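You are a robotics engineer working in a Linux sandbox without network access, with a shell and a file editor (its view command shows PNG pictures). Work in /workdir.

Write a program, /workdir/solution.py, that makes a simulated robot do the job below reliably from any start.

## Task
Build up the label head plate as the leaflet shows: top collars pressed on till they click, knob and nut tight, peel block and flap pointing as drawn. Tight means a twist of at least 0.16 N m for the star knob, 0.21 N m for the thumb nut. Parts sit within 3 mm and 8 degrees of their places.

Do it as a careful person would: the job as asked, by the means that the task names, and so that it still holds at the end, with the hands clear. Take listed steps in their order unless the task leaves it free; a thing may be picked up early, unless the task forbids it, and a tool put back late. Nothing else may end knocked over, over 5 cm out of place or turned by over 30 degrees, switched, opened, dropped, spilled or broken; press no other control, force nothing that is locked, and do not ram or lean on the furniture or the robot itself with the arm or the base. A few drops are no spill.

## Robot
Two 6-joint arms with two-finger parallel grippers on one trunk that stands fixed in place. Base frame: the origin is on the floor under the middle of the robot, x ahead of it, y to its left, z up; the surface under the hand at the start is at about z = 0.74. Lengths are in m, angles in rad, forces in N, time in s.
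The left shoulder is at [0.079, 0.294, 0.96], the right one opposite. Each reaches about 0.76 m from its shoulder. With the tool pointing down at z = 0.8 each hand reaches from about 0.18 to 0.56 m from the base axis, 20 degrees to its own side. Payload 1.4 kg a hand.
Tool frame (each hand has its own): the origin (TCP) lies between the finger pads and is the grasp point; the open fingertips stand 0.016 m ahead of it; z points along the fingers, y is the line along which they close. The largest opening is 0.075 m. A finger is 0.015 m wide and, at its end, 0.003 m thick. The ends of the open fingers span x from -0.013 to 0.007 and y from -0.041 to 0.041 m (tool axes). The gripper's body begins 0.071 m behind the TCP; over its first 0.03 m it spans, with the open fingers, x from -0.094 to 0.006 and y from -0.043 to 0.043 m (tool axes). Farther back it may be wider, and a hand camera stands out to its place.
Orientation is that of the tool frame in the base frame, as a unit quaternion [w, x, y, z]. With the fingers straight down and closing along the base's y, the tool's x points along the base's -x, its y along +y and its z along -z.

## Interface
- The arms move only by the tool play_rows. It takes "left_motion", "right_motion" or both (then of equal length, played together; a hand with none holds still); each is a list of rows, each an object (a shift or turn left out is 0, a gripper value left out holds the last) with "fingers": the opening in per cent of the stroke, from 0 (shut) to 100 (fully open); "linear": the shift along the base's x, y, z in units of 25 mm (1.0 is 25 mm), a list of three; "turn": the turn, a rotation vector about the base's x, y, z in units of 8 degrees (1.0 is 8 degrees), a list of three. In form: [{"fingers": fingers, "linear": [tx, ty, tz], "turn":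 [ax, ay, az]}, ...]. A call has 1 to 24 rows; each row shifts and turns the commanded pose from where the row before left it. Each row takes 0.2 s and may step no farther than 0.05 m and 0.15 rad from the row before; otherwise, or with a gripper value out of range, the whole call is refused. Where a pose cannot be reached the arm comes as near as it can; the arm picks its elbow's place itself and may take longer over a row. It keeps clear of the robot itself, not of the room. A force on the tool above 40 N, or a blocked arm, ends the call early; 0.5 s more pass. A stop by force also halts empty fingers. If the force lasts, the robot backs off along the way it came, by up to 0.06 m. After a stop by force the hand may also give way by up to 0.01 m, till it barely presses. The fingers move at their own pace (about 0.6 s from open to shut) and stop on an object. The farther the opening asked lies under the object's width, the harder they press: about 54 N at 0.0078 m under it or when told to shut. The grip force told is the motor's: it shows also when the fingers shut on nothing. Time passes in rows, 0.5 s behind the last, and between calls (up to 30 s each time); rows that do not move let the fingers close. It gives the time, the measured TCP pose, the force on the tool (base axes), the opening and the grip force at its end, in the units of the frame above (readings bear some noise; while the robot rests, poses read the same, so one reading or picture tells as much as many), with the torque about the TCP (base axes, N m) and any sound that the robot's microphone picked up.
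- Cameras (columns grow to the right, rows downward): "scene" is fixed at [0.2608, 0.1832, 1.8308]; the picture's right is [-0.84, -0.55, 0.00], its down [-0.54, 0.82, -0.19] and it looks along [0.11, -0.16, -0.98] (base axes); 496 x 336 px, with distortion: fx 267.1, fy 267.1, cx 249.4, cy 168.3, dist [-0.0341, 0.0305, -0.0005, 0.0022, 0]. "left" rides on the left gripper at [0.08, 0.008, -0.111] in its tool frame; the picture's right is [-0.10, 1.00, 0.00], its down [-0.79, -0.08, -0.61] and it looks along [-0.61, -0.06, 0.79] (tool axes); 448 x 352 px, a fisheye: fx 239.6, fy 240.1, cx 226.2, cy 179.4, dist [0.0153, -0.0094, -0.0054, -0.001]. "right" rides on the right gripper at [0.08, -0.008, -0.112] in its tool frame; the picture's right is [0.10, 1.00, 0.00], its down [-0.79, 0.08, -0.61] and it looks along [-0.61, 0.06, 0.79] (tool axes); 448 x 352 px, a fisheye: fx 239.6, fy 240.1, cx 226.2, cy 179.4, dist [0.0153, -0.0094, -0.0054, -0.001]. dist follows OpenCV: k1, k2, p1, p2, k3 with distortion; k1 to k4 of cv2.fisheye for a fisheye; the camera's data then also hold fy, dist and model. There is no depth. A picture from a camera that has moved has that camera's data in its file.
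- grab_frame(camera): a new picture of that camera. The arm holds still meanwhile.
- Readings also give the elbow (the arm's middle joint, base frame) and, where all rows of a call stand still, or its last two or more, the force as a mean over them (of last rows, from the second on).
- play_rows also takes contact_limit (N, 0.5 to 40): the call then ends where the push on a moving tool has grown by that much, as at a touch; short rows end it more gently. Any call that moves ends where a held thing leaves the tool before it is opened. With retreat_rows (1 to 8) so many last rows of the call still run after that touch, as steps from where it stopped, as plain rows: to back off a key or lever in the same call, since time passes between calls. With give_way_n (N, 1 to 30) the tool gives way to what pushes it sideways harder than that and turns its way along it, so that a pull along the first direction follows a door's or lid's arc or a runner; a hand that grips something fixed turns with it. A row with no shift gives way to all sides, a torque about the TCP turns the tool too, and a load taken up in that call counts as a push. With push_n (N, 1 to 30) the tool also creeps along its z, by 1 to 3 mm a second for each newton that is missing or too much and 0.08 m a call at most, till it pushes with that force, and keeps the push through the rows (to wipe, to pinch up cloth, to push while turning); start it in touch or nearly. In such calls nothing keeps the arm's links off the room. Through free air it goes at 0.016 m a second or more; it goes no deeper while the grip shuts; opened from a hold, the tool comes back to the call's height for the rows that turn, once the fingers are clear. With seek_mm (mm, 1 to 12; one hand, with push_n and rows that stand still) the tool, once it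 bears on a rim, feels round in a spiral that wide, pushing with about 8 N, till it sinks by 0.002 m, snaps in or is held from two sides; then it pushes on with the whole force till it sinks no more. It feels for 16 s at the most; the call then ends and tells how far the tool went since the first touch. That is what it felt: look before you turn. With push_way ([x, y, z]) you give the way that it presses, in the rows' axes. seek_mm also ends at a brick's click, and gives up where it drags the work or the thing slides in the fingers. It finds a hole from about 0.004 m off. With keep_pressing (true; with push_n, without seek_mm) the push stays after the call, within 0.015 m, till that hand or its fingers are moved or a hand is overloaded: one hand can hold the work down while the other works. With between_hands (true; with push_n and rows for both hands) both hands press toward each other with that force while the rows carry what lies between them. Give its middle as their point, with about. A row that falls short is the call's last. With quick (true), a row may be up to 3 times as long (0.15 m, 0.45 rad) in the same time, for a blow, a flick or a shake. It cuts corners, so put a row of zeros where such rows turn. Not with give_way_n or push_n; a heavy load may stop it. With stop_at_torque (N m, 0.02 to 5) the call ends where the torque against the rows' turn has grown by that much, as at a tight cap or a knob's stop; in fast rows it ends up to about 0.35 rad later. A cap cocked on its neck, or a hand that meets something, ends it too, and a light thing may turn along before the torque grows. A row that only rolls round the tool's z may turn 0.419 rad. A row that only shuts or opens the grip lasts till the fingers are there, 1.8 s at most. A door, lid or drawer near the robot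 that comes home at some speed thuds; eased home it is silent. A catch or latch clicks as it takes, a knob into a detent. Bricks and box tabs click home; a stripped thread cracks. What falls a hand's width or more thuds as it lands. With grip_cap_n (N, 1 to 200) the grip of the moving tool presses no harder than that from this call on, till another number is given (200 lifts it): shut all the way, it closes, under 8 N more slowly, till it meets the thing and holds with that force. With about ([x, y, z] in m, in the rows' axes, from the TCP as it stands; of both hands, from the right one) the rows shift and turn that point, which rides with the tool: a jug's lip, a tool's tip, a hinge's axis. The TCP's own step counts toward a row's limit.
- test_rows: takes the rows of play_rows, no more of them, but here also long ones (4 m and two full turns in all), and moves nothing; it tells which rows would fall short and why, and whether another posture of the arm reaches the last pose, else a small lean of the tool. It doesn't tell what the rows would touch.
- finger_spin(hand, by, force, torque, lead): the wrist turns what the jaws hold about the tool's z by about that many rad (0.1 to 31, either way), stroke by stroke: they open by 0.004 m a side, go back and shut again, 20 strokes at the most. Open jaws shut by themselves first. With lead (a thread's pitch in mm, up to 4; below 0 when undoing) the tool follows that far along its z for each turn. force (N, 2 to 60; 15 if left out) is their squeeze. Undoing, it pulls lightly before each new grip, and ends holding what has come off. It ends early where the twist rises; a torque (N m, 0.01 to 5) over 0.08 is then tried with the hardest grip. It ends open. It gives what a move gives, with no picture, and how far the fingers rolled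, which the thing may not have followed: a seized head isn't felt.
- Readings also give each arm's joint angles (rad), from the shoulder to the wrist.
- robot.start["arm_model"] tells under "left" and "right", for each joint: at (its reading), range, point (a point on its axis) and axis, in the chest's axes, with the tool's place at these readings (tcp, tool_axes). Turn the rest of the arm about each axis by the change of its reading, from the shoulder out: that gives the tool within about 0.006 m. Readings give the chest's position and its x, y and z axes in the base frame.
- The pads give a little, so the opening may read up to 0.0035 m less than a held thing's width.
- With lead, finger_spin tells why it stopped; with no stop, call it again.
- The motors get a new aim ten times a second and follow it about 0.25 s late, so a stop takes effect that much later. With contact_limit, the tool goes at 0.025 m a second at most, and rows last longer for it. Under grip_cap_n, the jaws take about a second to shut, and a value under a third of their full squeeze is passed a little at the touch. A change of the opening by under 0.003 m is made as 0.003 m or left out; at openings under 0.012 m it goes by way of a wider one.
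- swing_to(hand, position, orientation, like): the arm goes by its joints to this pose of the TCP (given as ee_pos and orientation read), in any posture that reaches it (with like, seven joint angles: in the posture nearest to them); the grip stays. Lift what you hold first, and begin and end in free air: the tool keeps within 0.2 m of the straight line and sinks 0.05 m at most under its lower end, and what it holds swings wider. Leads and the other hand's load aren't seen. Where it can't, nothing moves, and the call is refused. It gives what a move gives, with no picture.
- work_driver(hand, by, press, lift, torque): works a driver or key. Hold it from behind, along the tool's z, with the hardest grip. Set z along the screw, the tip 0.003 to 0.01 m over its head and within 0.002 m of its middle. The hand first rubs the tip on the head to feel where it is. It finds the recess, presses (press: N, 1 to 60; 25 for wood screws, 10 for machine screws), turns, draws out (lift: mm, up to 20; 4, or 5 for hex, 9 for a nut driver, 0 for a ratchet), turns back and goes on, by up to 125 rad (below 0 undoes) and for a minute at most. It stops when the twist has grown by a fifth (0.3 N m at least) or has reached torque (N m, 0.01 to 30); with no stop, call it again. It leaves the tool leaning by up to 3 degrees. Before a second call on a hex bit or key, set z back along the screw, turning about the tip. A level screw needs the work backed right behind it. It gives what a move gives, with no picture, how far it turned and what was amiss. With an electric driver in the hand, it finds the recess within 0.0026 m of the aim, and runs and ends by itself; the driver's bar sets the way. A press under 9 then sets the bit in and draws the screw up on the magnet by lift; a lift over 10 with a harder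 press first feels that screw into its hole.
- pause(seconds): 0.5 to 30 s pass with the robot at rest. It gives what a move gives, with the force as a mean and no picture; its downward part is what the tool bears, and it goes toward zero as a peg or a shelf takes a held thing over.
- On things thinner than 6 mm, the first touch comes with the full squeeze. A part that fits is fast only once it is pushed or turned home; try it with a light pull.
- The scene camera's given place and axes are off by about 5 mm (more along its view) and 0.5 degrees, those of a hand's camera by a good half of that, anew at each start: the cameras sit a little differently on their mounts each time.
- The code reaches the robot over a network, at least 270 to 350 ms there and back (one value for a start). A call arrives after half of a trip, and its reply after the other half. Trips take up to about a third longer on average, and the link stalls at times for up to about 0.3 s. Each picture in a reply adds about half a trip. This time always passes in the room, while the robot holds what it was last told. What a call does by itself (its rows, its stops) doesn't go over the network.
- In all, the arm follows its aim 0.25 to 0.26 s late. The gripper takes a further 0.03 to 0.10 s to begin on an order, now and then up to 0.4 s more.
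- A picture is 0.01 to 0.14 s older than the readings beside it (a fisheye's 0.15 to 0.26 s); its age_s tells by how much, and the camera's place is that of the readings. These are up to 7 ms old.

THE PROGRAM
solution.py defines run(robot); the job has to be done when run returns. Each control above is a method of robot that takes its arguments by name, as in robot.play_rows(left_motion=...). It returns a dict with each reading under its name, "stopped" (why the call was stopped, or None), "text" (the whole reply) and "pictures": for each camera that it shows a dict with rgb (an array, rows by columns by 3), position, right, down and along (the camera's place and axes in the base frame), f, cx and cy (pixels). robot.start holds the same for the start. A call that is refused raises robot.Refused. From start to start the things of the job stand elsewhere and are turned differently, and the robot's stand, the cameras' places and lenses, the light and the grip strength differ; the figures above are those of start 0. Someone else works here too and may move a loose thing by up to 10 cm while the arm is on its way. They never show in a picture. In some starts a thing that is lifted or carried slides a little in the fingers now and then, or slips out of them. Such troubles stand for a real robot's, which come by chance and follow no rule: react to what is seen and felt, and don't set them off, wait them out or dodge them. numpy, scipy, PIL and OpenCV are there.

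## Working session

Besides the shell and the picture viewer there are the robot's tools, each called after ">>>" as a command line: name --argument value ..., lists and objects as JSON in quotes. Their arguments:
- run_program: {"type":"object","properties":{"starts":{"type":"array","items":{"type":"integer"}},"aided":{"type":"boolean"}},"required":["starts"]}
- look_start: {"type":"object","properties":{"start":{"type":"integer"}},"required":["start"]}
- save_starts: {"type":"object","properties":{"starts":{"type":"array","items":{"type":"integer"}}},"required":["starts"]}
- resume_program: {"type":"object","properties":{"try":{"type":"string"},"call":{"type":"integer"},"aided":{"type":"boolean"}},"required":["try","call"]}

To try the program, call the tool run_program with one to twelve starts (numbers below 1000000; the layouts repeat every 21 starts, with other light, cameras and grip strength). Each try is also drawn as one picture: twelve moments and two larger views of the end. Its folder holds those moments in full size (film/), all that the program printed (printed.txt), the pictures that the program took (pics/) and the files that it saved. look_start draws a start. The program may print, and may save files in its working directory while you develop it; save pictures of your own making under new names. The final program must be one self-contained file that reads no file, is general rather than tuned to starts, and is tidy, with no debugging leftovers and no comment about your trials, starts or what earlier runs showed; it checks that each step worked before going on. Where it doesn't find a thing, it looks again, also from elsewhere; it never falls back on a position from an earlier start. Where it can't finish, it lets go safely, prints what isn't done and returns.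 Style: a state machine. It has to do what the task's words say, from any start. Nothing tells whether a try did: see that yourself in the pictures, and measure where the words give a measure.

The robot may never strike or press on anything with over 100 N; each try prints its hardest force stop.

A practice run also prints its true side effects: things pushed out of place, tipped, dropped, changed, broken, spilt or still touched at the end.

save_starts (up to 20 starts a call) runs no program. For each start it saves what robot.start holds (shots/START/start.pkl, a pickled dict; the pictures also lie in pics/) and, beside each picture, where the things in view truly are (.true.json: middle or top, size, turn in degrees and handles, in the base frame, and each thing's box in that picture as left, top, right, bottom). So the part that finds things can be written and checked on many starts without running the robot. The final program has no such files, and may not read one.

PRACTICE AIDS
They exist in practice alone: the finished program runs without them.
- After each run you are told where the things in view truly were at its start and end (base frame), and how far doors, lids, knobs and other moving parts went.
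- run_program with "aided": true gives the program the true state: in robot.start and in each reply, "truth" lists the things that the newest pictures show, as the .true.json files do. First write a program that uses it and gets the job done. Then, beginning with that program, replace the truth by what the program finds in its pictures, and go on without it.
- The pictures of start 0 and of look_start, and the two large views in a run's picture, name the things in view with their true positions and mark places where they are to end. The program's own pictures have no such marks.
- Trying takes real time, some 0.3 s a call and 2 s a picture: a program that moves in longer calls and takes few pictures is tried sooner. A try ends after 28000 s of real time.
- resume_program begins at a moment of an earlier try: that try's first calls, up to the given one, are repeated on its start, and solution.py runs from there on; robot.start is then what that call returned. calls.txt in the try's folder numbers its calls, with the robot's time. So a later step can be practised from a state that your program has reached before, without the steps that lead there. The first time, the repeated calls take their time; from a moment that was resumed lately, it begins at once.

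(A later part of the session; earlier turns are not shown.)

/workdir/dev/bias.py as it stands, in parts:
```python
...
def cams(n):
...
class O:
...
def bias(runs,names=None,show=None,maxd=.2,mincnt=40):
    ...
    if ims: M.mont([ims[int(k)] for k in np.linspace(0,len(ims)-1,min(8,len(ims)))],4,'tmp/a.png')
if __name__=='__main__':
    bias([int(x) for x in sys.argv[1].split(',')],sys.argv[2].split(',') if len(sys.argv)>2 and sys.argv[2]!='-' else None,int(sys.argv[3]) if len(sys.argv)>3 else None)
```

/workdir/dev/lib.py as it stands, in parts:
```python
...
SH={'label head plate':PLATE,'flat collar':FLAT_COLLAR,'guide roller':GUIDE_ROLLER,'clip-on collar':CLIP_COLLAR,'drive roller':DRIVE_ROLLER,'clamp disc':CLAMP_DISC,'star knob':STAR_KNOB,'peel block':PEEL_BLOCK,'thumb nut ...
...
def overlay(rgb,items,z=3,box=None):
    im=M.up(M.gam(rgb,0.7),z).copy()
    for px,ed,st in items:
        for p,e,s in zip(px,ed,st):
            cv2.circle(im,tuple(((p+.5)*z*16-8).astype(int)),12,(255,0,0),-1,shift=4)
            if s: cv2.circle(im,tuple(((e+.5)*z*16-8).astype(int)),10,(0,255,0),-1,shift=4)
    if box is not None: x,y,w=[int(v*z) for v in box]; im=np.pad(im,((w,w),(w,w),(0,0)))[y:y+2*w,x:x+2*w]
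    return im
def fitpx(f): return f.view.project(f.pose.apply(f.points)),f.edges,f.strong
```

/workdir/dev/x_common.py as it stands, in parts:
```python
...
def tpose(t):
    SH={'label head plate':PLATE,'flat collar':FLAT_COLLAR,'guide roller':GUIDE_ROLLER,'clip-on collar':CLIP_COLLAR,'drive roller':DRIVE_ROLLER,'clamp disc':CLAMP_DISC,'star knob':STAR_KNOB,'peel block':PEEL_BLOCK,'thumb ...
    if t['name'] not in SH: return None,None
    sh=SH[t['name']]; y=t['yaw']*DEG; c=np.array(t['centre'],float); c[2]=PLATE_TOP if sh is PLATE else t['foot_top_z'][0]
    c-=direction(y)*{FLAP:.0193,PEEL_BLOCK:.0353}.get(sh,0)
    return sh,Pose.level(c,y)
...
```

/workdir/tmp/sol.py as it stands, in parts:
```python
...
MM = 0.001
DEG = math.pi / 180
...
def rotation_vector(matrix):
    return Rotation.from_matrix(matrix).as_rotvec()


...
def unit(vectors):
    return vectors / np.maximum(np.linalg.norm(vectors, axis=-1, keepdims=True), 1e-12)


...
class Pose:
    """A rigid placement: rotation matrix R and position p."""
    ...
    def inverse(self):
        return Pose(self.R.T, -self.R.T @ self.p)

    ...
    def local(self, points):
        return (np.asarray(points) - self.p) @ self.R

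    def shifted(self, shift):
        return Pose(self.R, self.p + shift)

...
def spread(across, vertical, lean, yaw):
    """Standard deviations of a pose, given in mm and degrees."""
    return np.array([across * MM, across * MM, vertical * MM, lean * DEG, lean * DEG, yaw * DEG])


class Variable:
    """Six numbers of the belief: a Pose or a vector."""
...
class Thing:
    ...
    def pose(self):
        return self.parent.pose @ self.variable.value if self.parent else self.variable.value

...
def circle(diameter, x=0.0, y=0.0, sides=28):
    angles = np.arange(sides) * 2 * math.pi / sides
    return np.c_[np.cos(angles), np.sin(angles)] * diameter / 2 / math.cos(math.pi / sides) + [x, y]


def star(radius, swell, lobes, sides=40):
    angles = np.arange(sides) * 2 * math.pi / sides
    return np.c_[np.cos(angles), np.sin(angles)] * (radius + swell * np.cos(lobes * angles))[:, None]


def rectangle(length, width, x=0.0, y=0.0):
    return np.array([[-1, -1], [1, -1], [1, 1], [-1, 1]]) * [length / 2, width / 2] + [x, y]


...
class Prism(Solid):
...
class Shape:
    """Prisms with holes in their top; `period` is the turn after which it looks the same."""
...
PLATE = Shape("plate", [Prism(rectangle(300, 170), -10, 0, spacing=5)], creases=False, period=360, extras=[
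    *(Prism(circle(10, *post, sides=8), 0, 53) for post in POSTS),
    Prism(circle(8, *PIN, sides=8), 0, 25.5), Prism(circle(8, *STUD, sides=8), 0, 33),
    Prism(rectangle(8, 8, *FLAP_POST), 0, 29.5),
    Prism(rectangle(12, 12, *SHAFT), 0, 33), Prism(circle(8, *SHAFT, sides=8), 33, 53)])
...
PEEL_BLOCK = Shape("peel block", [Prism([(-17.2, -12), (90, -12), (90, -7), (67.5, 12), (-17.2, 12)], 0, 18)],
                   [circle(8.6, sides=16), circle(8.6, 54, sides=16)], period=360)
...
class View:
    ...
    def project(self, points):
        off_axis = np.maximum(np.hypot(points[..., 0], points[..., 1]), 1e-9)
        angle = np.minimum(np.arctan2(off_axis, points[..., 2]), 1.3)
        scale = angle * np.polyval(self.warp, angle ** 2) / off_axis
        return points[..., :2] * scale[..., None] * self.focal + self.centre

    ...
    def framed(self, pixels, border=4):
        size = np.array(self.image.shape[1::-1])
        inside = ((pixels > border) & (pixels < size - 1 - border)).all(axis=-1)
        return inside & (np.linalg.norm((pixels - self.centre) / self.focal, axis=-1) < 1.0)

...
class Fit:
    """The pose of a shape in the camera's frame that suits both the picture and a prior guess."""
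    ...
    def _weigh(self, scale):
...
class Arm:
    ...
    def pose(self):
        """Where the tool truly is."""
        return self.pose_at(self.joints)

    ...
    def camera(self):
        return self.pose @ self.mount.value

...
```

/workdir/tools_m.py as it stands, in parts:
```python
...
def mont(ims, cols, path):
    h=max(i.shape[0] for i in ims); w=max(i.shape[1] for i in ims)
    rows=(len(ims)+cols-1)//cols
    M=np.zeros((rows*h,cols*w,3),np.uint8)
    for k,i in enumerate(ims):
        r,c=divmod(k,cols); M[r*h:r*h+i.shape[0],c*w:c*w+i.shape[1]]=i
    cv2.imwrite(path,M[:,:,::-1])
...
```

View /workdir/tmp/a.png

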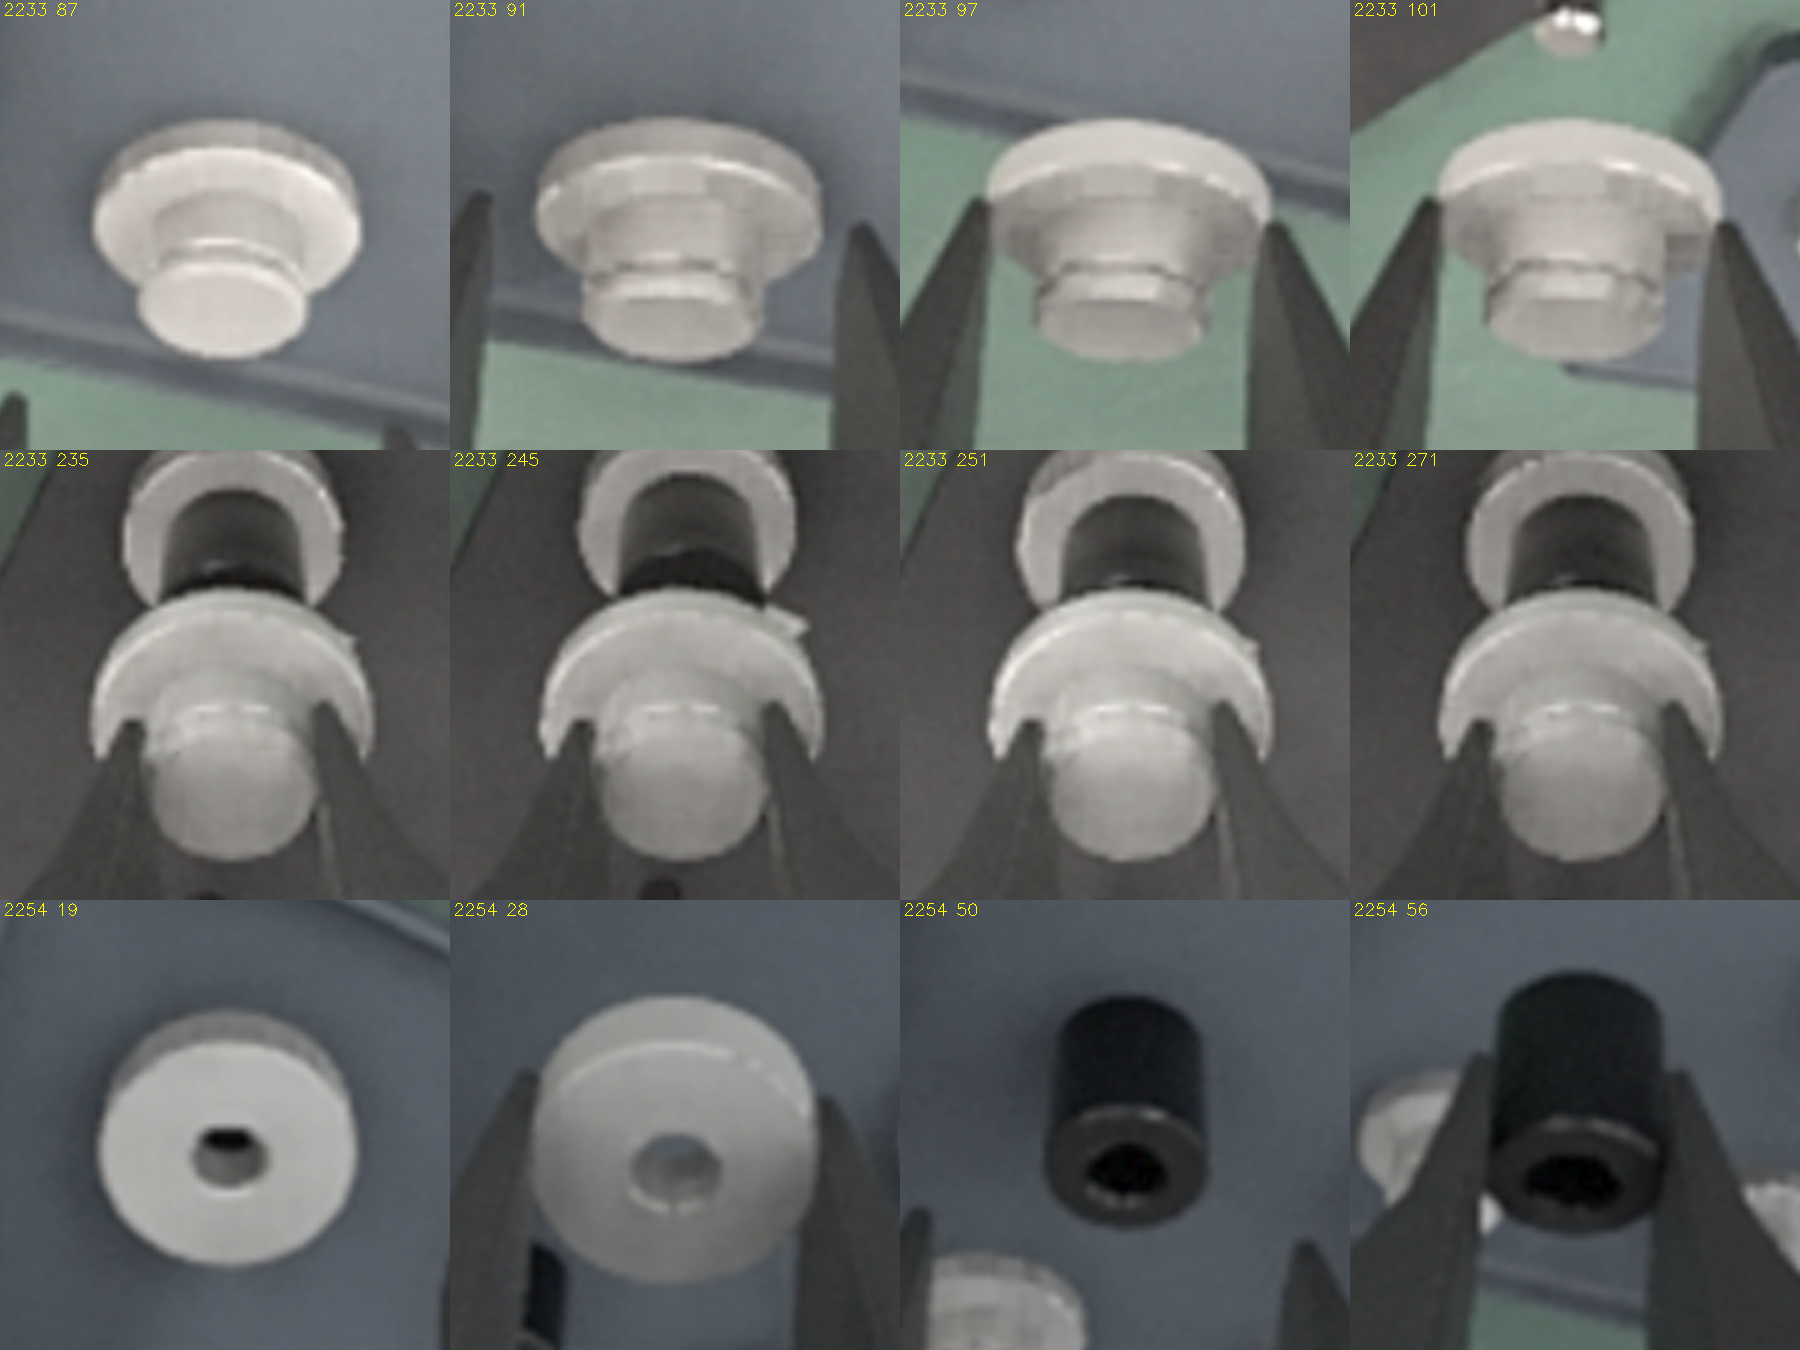

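```bash
cd /workdir; cat > dev/shapecal.py <<'EOF'
import sys, copy
exec(open('dev/bias.py').read().split("if __name__")[0])
from scipy.optimize import minimize
class Snap:
    def __init__(s,a): s.camera=a.camera; s.mount=Variable(a.mount.value,None); s.gap=a.gap; s.pose=a.pose
    hand_solids=Arm.hand_solids
def data(runs,name,maxd=.2):
    D=[]; last=None
    for n in runs:
        for i,a,v,T,cnt in cams(n):
            os_=[]
            for t in T:
                if t['name'] in SH and t['tilt']<=2:
                    sh=SH[t['name']]; p=tpose(t)
                    if sh is not PLATE and t['tilt']: p=p.shifted([0,0,t['centre'][2]-sh.height/2-p.p[2]])
                    o=O(sh,p); o.tilt=t['tilt']; os_.append(o)
            for o in os_:
                if name not in o.shape.name: continue
                g=a.camera.inverse()@o.pose
                if np.linalg.norm(g.p)>maxd or not v.framed(v.project(g.p),25): continue
                l=a.pose.local(o.pose.p); held=a.gap<.045 and (np.linalg.norm(l)<.04 and abs(l[1])<.005 or o.shape is PEEL_BLOCK and a.gap<.026 and np.linalg.norm(l)<.05)
                v.arm=Snap(a); oth=[x for x in os_ if x is not o and (x.shape is PLATE or np.linalg.norm(x.pose.p-o.pose.p)<.09)]
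                best=None
                for dx in ((0,) if cnt>=40 else (-2,0,2)):
                    f=Fit(v,o.shape,g.shifted([0,dx*MM,0]),np.diag(np.square(spread(2,2,.5,1))),[7,4,2.5,2],oth)
                    if best is None or f.quality>best.quality: best=f
                if best.share>.55 and best.quality>.45: D.append(dict(n=n,i=i,v=v,g=g,start=best.pose,oth=oth,good=cnt>=40,held=held,tilt=o.tilt))
    return D
def thin(D,k):
    out=[]
    for key in {(d['held'],d['good']) for d in D}:
        x=[d for d in D if (d['held'],d['good'])==key]; out+=[x[int(j)] for j in np.linspace(0,len(x)-1,min(k,len(x)))]
    return out
def evaluate(shape,D,lean=1.):
    R=[]
    for d in D:
        f=Fit(d['v'],shape,Pose(d['g'].R,d['start'].p),np.diag(np.square(spread(2,2,lean,lean))),[2.5,2,2],d['oth'])
        if f.quality==0: R.append((0,np.nan,np.nan,0,np.nan)); continue
        m=f._weigh(.4); e=f.pose.p-d['g'].p; d['f']=f
        R.append((np.mean(f.strong*np.exp(-m**2/2/.45**2)),e@unit(d['g'].p)*1e3,rotation_vector(f.pose.R@d['g'].R.T)[0]/DEG,f.quality,rotation_vector(f.pose.R@d['g'].R.T)@d['g'].R[:,2]/DEG))
    return np.array(R)
def report(shape,D):
    R=evaluate(shape,D,3.); held=np.array([d['held'] for d in D]); good=np.array([d['good'] for d in D]); up=np.array([d['tilt']==0 for d in D])
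    f=lambda m,c:'%5.2f+-%.2f(%d)'%(np.nanmedian(R[m,c]),np.nanstd(R[m,c]),m.sum()) if m.any() else '-'
    print('  score %.3f q %.2f | depth held %s free %s | lean upright-held %s free %s held %s yaw %s'%(R[:,0].mean(),R[:,3].mean(),f(held&good,1),f(~held&good,1),f(held&up,2),f(~held&up,2),f(held,2),f(held|~held,4)))
def optimise(make,x0,D,wd=.01):
    good=np.array([d['good'] for d in D]); 
    def cost(x):
        R=evaluate(make(*x),D,.5); return -R[:,0].mean()+wd*(np.nanmean(np.clip(R[good,1],-3,3))**2 if good.any() else 0)
    x=np.array(x0,float); c=cost(x)
    for step in (.6,.3,.15):
        for _ in range(2):
            for k in range(len(x)):
                for sg in (1,-1):
                    moved=False
                    while True:
                        y=x.copy(); y[k]+=sg*step; cy=cost(y)
                        if cy<c-1e-4: x,c,moved=y,cy,True
                        else: break
                    if moved: break
    return x
C=lambda d:circle(d,sides=16)
MAKE={
 'flat':(lambda D,b,h:Shape('flat',[Prism(circle(D),0,12,b)],[C(h)]),(36,.8,11.6)),
 'guide':(lambda D,b,h:Shape('guide',[Prism(circle(D),0,26,b)],[C(h)]),(22.6,.8,11.6)),
 'clip':(lambda D,b,h,d,c,H:Shape('clip',[Prism(circle(D),0,h,b),Prism(circle(d),h,H,c)]),(36,.6,5,21.5,.8,19)),
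 'drive':(lambda D,b,h:Shape('drive',[Prism(circle(D),0,34,b)],[rectangle(h,h)]),(44,.5,12.6)),
 'clamp':(lambda D,b,h:Shape('clamp',[Prism(circle(D),0,9,b)],[C(h)]),(34,1,9.4)),
 'star':(lambda r,a,lo,b,h:Shape('star',[Prism(circle(14),0,lo),Prism(star(r,a,5),lo,19,b)],[C(h)]),(17,2,7,.5,10.6)),
 'thumb':(lambda D,lo,b,h,d:Shape('thumb',[Prism(circle(d),0,lo),Prism(circle(D),lo,16,b)],[C(h)]),(26.5,5,.5,8,16)),
 'flap':(lambda D,b,h,e,t,lo,hi:Shape('flap',[Prism(rectangle(e-10,t,(e+10)/2),lo,hi),Prism(circle(D),0,26,b)],[rectangle(h,h)]),(21.5,.5,8.6,49.5,3,.5,25)),
 'peel':(lambda a,e,y,x,w,h,b:Shape('peel',[Prism([(a,-w/2),(e,-w/2),(e,y),(x,w/2),(a,w/2)],0,18,b)],[C(h),circle(h,54,sides=16)]),(-18,89,-7,67,24,8.8,.3)),
}
if __name__=='__main__':
    runs=[int(x) for x in sys.argv[1].split(',')]
    for name in sys.argv[2].split(','):
        D=data(runs,name); make,x0=MAKE[name]; T=thin(D,8); print(name,len(D),len(T)); report(make(*x0),D)
        x=optimise(make,x0,T); print(' ',x); report(make(*x),D); sys.stdout.flush()
        ims=[]
        for d in thin(D,2):
            px=fitpx(d['f']); c=px[0].mean(0); ims.append(M.lab(overlay(d['v'].image.astype(np.uint8),[px],4,(c[0],c[1],55)),'%d/%d'%(d['n'],d['i'])))
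        M.mont(ims,4,'tmp/cal_%s.png'%name)
EOF
export OMP_NUM_THREADS=1 OPENBLAS_NUM_THREADS=1
(timeout 560 python3 dev/shapecal.py 13,2233,2254 flat,guide,clip > tmp/c1.txt 2>&1 &) ; sleep 2; timeout 560 python3 dev/shapecal.py 17,18,19,20,21 drive,clamp,star,thumb,flap,peel > tmp/c2.txt 2>&1; cat tmp/c1.txt tmp/c2.txt
```

```text
flat 50 28
  score 0.734 q 0.83 | depth held -1.40+-0.83(13) free -0.03+-1.46(7) | lean upright-held -2.54+-0.50(3) free -1.79+-0.62(32) held -1.40+-0.66(18) yaw  0.28+-0.80(50)
  [36.6  0.8 10.4]
  score 0.834 q 0.93 | depth held  0.53+-0.92(13) free  2.03+-1.56(7) | lean upright-held -2.38+-0.33(3) free -1.70+-0.55(32) held -1.14+-0.63(18) yaw  0.26+-0.91(50)
guide 51 25
  score 0.611 q 0.71 | depth held -2.63+-0.59(18) free -1.72+-0.65(2) | lean upright-held  1.43+-1.51(9) free  0.16+-1.21(26) held -0.77+-1.76(25) yaw -0.10+-1.58(51)
  [23.65 -0.4  10.55]
  score 0.737 q 0.84 | depth held  5.86+-1.31(18) free  6.12+-0.44(2) | lean upright-held -1.76+-0.40(9) free -0.96+-0.80(26) held -1.15+-0.58(25) yaw -0.04+-1.89(51)
clip 57 24
  score 0.526 q 0.62 | depth held -1.95+-0.75(39) free -1.91+-1.03(2) | lean upright-held -2.06+-1.83(6) free -2.81+-1.03(8) held -1.45+-1.13(49) yaw -0.33+-0.50(57)
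  [36.9   0.15  4.85 22.4   0.65 18.1 ]
  score 0.560 q 0.66 | depth held  0.21+-0.70(39) free  2.53+-0.40(2) | lean upright-held -1.70+-0.87(6) free -1.22+-0.52(8) held -2.00+-1.40(49) yaw -0.28+-0.63(57)
drive 58 32
  score 0.779 q 0.86 | depth held -0.79+-0.49(27) free -1.92+-0.80(9) | lean upright-held  0.66+-0.64(16) free  0.04+-0.74(17) held  0.56+-0.62(41) yaw  0.18+-0.71(58)
  [44.3 -0.1 13.5]
  score 0.768 q 0.84 | depth held  1.11+-0.58(27) free  0.01+-0.94(9) | lean upright-held -0.75+-0.25(16) free -0.38+-0.55(17) held -0.69+-0.72(41) yaw -0.25+-0.84(58)
clamp 149 28
  score 0.635 q 0.76 | depth held -0.73+-0.67(122) free -1.13+-0.67(4) | lean upright-held -0.53+-1.78(9) free -1.88+-2.45(15) held -1.82+-1.28(134) yaw -0.05+-0.59(149)
  [34.6  -0.35  8.8 ]
  score 0.695 q 0.85 | depth held  5.05+-1.46(122) free  1.83+-1.03(4) | lean upright-held  3.24+-2.13(9) free -0.04+-1.04(15) held -0.51+-1.70(134) yaw -0.15+-0.56(149)
star 100 32
  score 0.589 q 0.69 | depth held  0.69+-0.92(42) free  1.94+-0.81(35) | lean upright-held  1.35+-0.90(33) free -0.31+-0.85(50) held  0.98+-1.13(50) yaw  0.40+-0.49(100)
  [17.    2.    8.05  0.35 11.35]
  score 0.654 q 0.74 | depth held  0.96+-0.63(42) free  1.01+-0.57(35) | lean upright-held -1.54+-0.39(33) free -0.82+-0.66(50) held -1.33+-0.50(50) yaw  0.44+-0.47(100)
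thumb 34 19
  score 0.634 q 0.79 | depth held -3.02+-1.18(23) free -2.43+-0.00(1) | lean upright-held -3.40+-0.84(23) free -2.19+-1.78(9) held -3.34+-0.88(25) yaw -0.00+-0.36(34)
  [27.1   6.65 -0.4   9.5  16.3 ]
  score 0.664 q 0.78 | depth held -0.48+-0.75(23) free  0.03+-0.00(1) | lean upright-held  0.30+-0.65(23) free -0.37+-2.05(9) held  0.40+-0.83(25) yaw  0.00+-0.31(34)
flap 14 14
  score 0.682 q 0.82 | depth held -1.06+-0.70(4) free - | lean upright-held  0.15+-0.12(2) free -0.19+-0.83(7) held  0.27+-0.79(7) yaw  0.21+-0.38(14)
  [21.8   0.5   8.45 50.85  2.85  1.4  24.4 ]
  score 0.715 q 0.83 | depth held -0.21+-0.27(4) free - | lean upright-held -0.56+-1.26(2) free  1.26+-0.82(7) held  0.36+-0.94(7) yaw  0.27+-0.70(14)
peel 61 28
  score 0.671 q 0.81 | depth held -2.25+-1.01(19) free -1.97+-1.21(12) | lean upright-held -0.41+-0.48(6) free -0.65+-0.98(38) held  0.05+-0.64(23) yaw  0.30+-0.40(61)
  [-18.    89.3   -5.95  67.6   24.3    8.35  -0.3 ]
  score 0.713 q 0.85 | depth held -0.94+-0.49(19) free -0.10+-0.39(12) | lean upright-held  0.00+-0.60(6) free -0.70+-0.58(38) held  0.36+-0.63(23) yaw  0.12+-0.35(61)
```

```bash
cd /workdir; cat > tmp/c3.py <<'EOF'
import sys
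exec(open('dev/shapecal.py').read().split("if __name__")[0])
runs=[int(x) for x in sys.argv[1].split(',')]
TRY={'flat':[(36,0,10.6),(36,.4,10.6),(36.3,.6,10.6),(36.6,.8,10.4)],'guide':[(22.6,0,10.6),(23,.4,10.6),(23,.8,10.6),(23.4,.8,10.6)],
'clip':[(36,0,5,22,.6,19),(36.3,.4,5,22.3,.6,19),(36.6,.4,5,22.4,.8,18.5),(36.3,.3,5,22,.6,18.5)],'drive':[(44,0,13),(44,.3,13),(44.3,.5,13),(44.5,.8,13)],
'clamp':[(34,.5,8.8),(34,.8,8.8),(34.3,.8,8.8),(34.3,1,8.8)],'star':[(17,2,8,.35,11.3),(17,2,7.5,.5,11.3),(17,2,8,.6,11.3)],
'thumb':[(27,6,0,9,16),(27,6,.4,9,16),(27.5,6,.5,9,16),(27,7,.3,8.6,16)],'flap':[(22,.5,8.5,50.5,3,1,25),(21.8,.5,8.45,50.85,3,1.4,24.4)],'peel':[(-18,89.3,-6,67.6,24.3,8.4,0),(-18,89.5,-6,68,24.5,8.4,0)]}
for name in sys.argv[2].split(','):
    D=[d for d in data(runs,name) if d['tilt']<=1 or name in('clamp',)]; make=MAKE[name][0]
    held=np.array([d['held'] for d in D]); good=np.array([d['good'] for d in D]); ns=np.array([d['n'] for d in D])
    for x in TRY[name]:
        R=evaluate(make(*x),D,.2)
        print(name,x,'score %.3f q %.2f'%(R[:,0].mean(),R[:,3].mean()),'held',*['%.1f+-%.1f'%(np.nanmedian(R[m,1]),np.nanstd(R[m,1])) for n in runs for m in [held&good&(ns==n)] if m.any()],'free %.1f'%np.nanmedian(R[~held&good,1]))
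EOF
export OMP_NUM_THREADS=1 OPENBLAS_NUM_THREADS=1
(timeout 560 python3 tmp/c3.py 13,15,2233,2254 flat,guide,clip > tmp/c1.txt 2>&1 &) ; sleep 2; timeout 560 python3 tmp/c3.py 17,18,19,20,21 drive,clamp,star,thumb,flap,peel > tmp/c2.txt 2>&1; grep -v -e Warn -e nanmed tmp/c1.txt tmp/c2.txt -h; python3 - <<'EOF'
import cv2,numpy as np
a=[cv2.imread('tmp/cal_%s.png'%n)[:440,:1760] for n in('clip','thumb','flap','peel')]
cv2.imwrite('tmp/a.png',np.vstack(a))
EOF
```

```text
Traceback (most recent call last):
  File "/workdir/tmp/c3.py", line 2, in <module>
    exec(open('dev/shapecal.py').read().split("if __name__")[0])
    ~~~~^^^^^^^^^^^^^^^^^^^^^^^^^^^^^^^^^^^^^^^^^^^^^^^^^^^^^^^^
  File "<string>", line 2
    exec(open('dev/bias.py').read().split("
                                          ^
SyntaxError: unterminated string literal (detected at line 2)
Traceback (most recent call last):
  File "/workdir/tmp/c3.py", line 2, in <module>
    exec(open('dev/shapecal.py').read().split("if __name__")[0])
    ~~~~^^^^^^^^^^^^^^^^^^^^^^^^^^^^^^^^^^^^^^^^^^^^^^^^^^^^^^^^
  File "<string>", line 2
    exec(open('dev/bias.py').read().split("
                                          ^
SyntaxError: unterminated string literal (detected at line 2)
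```

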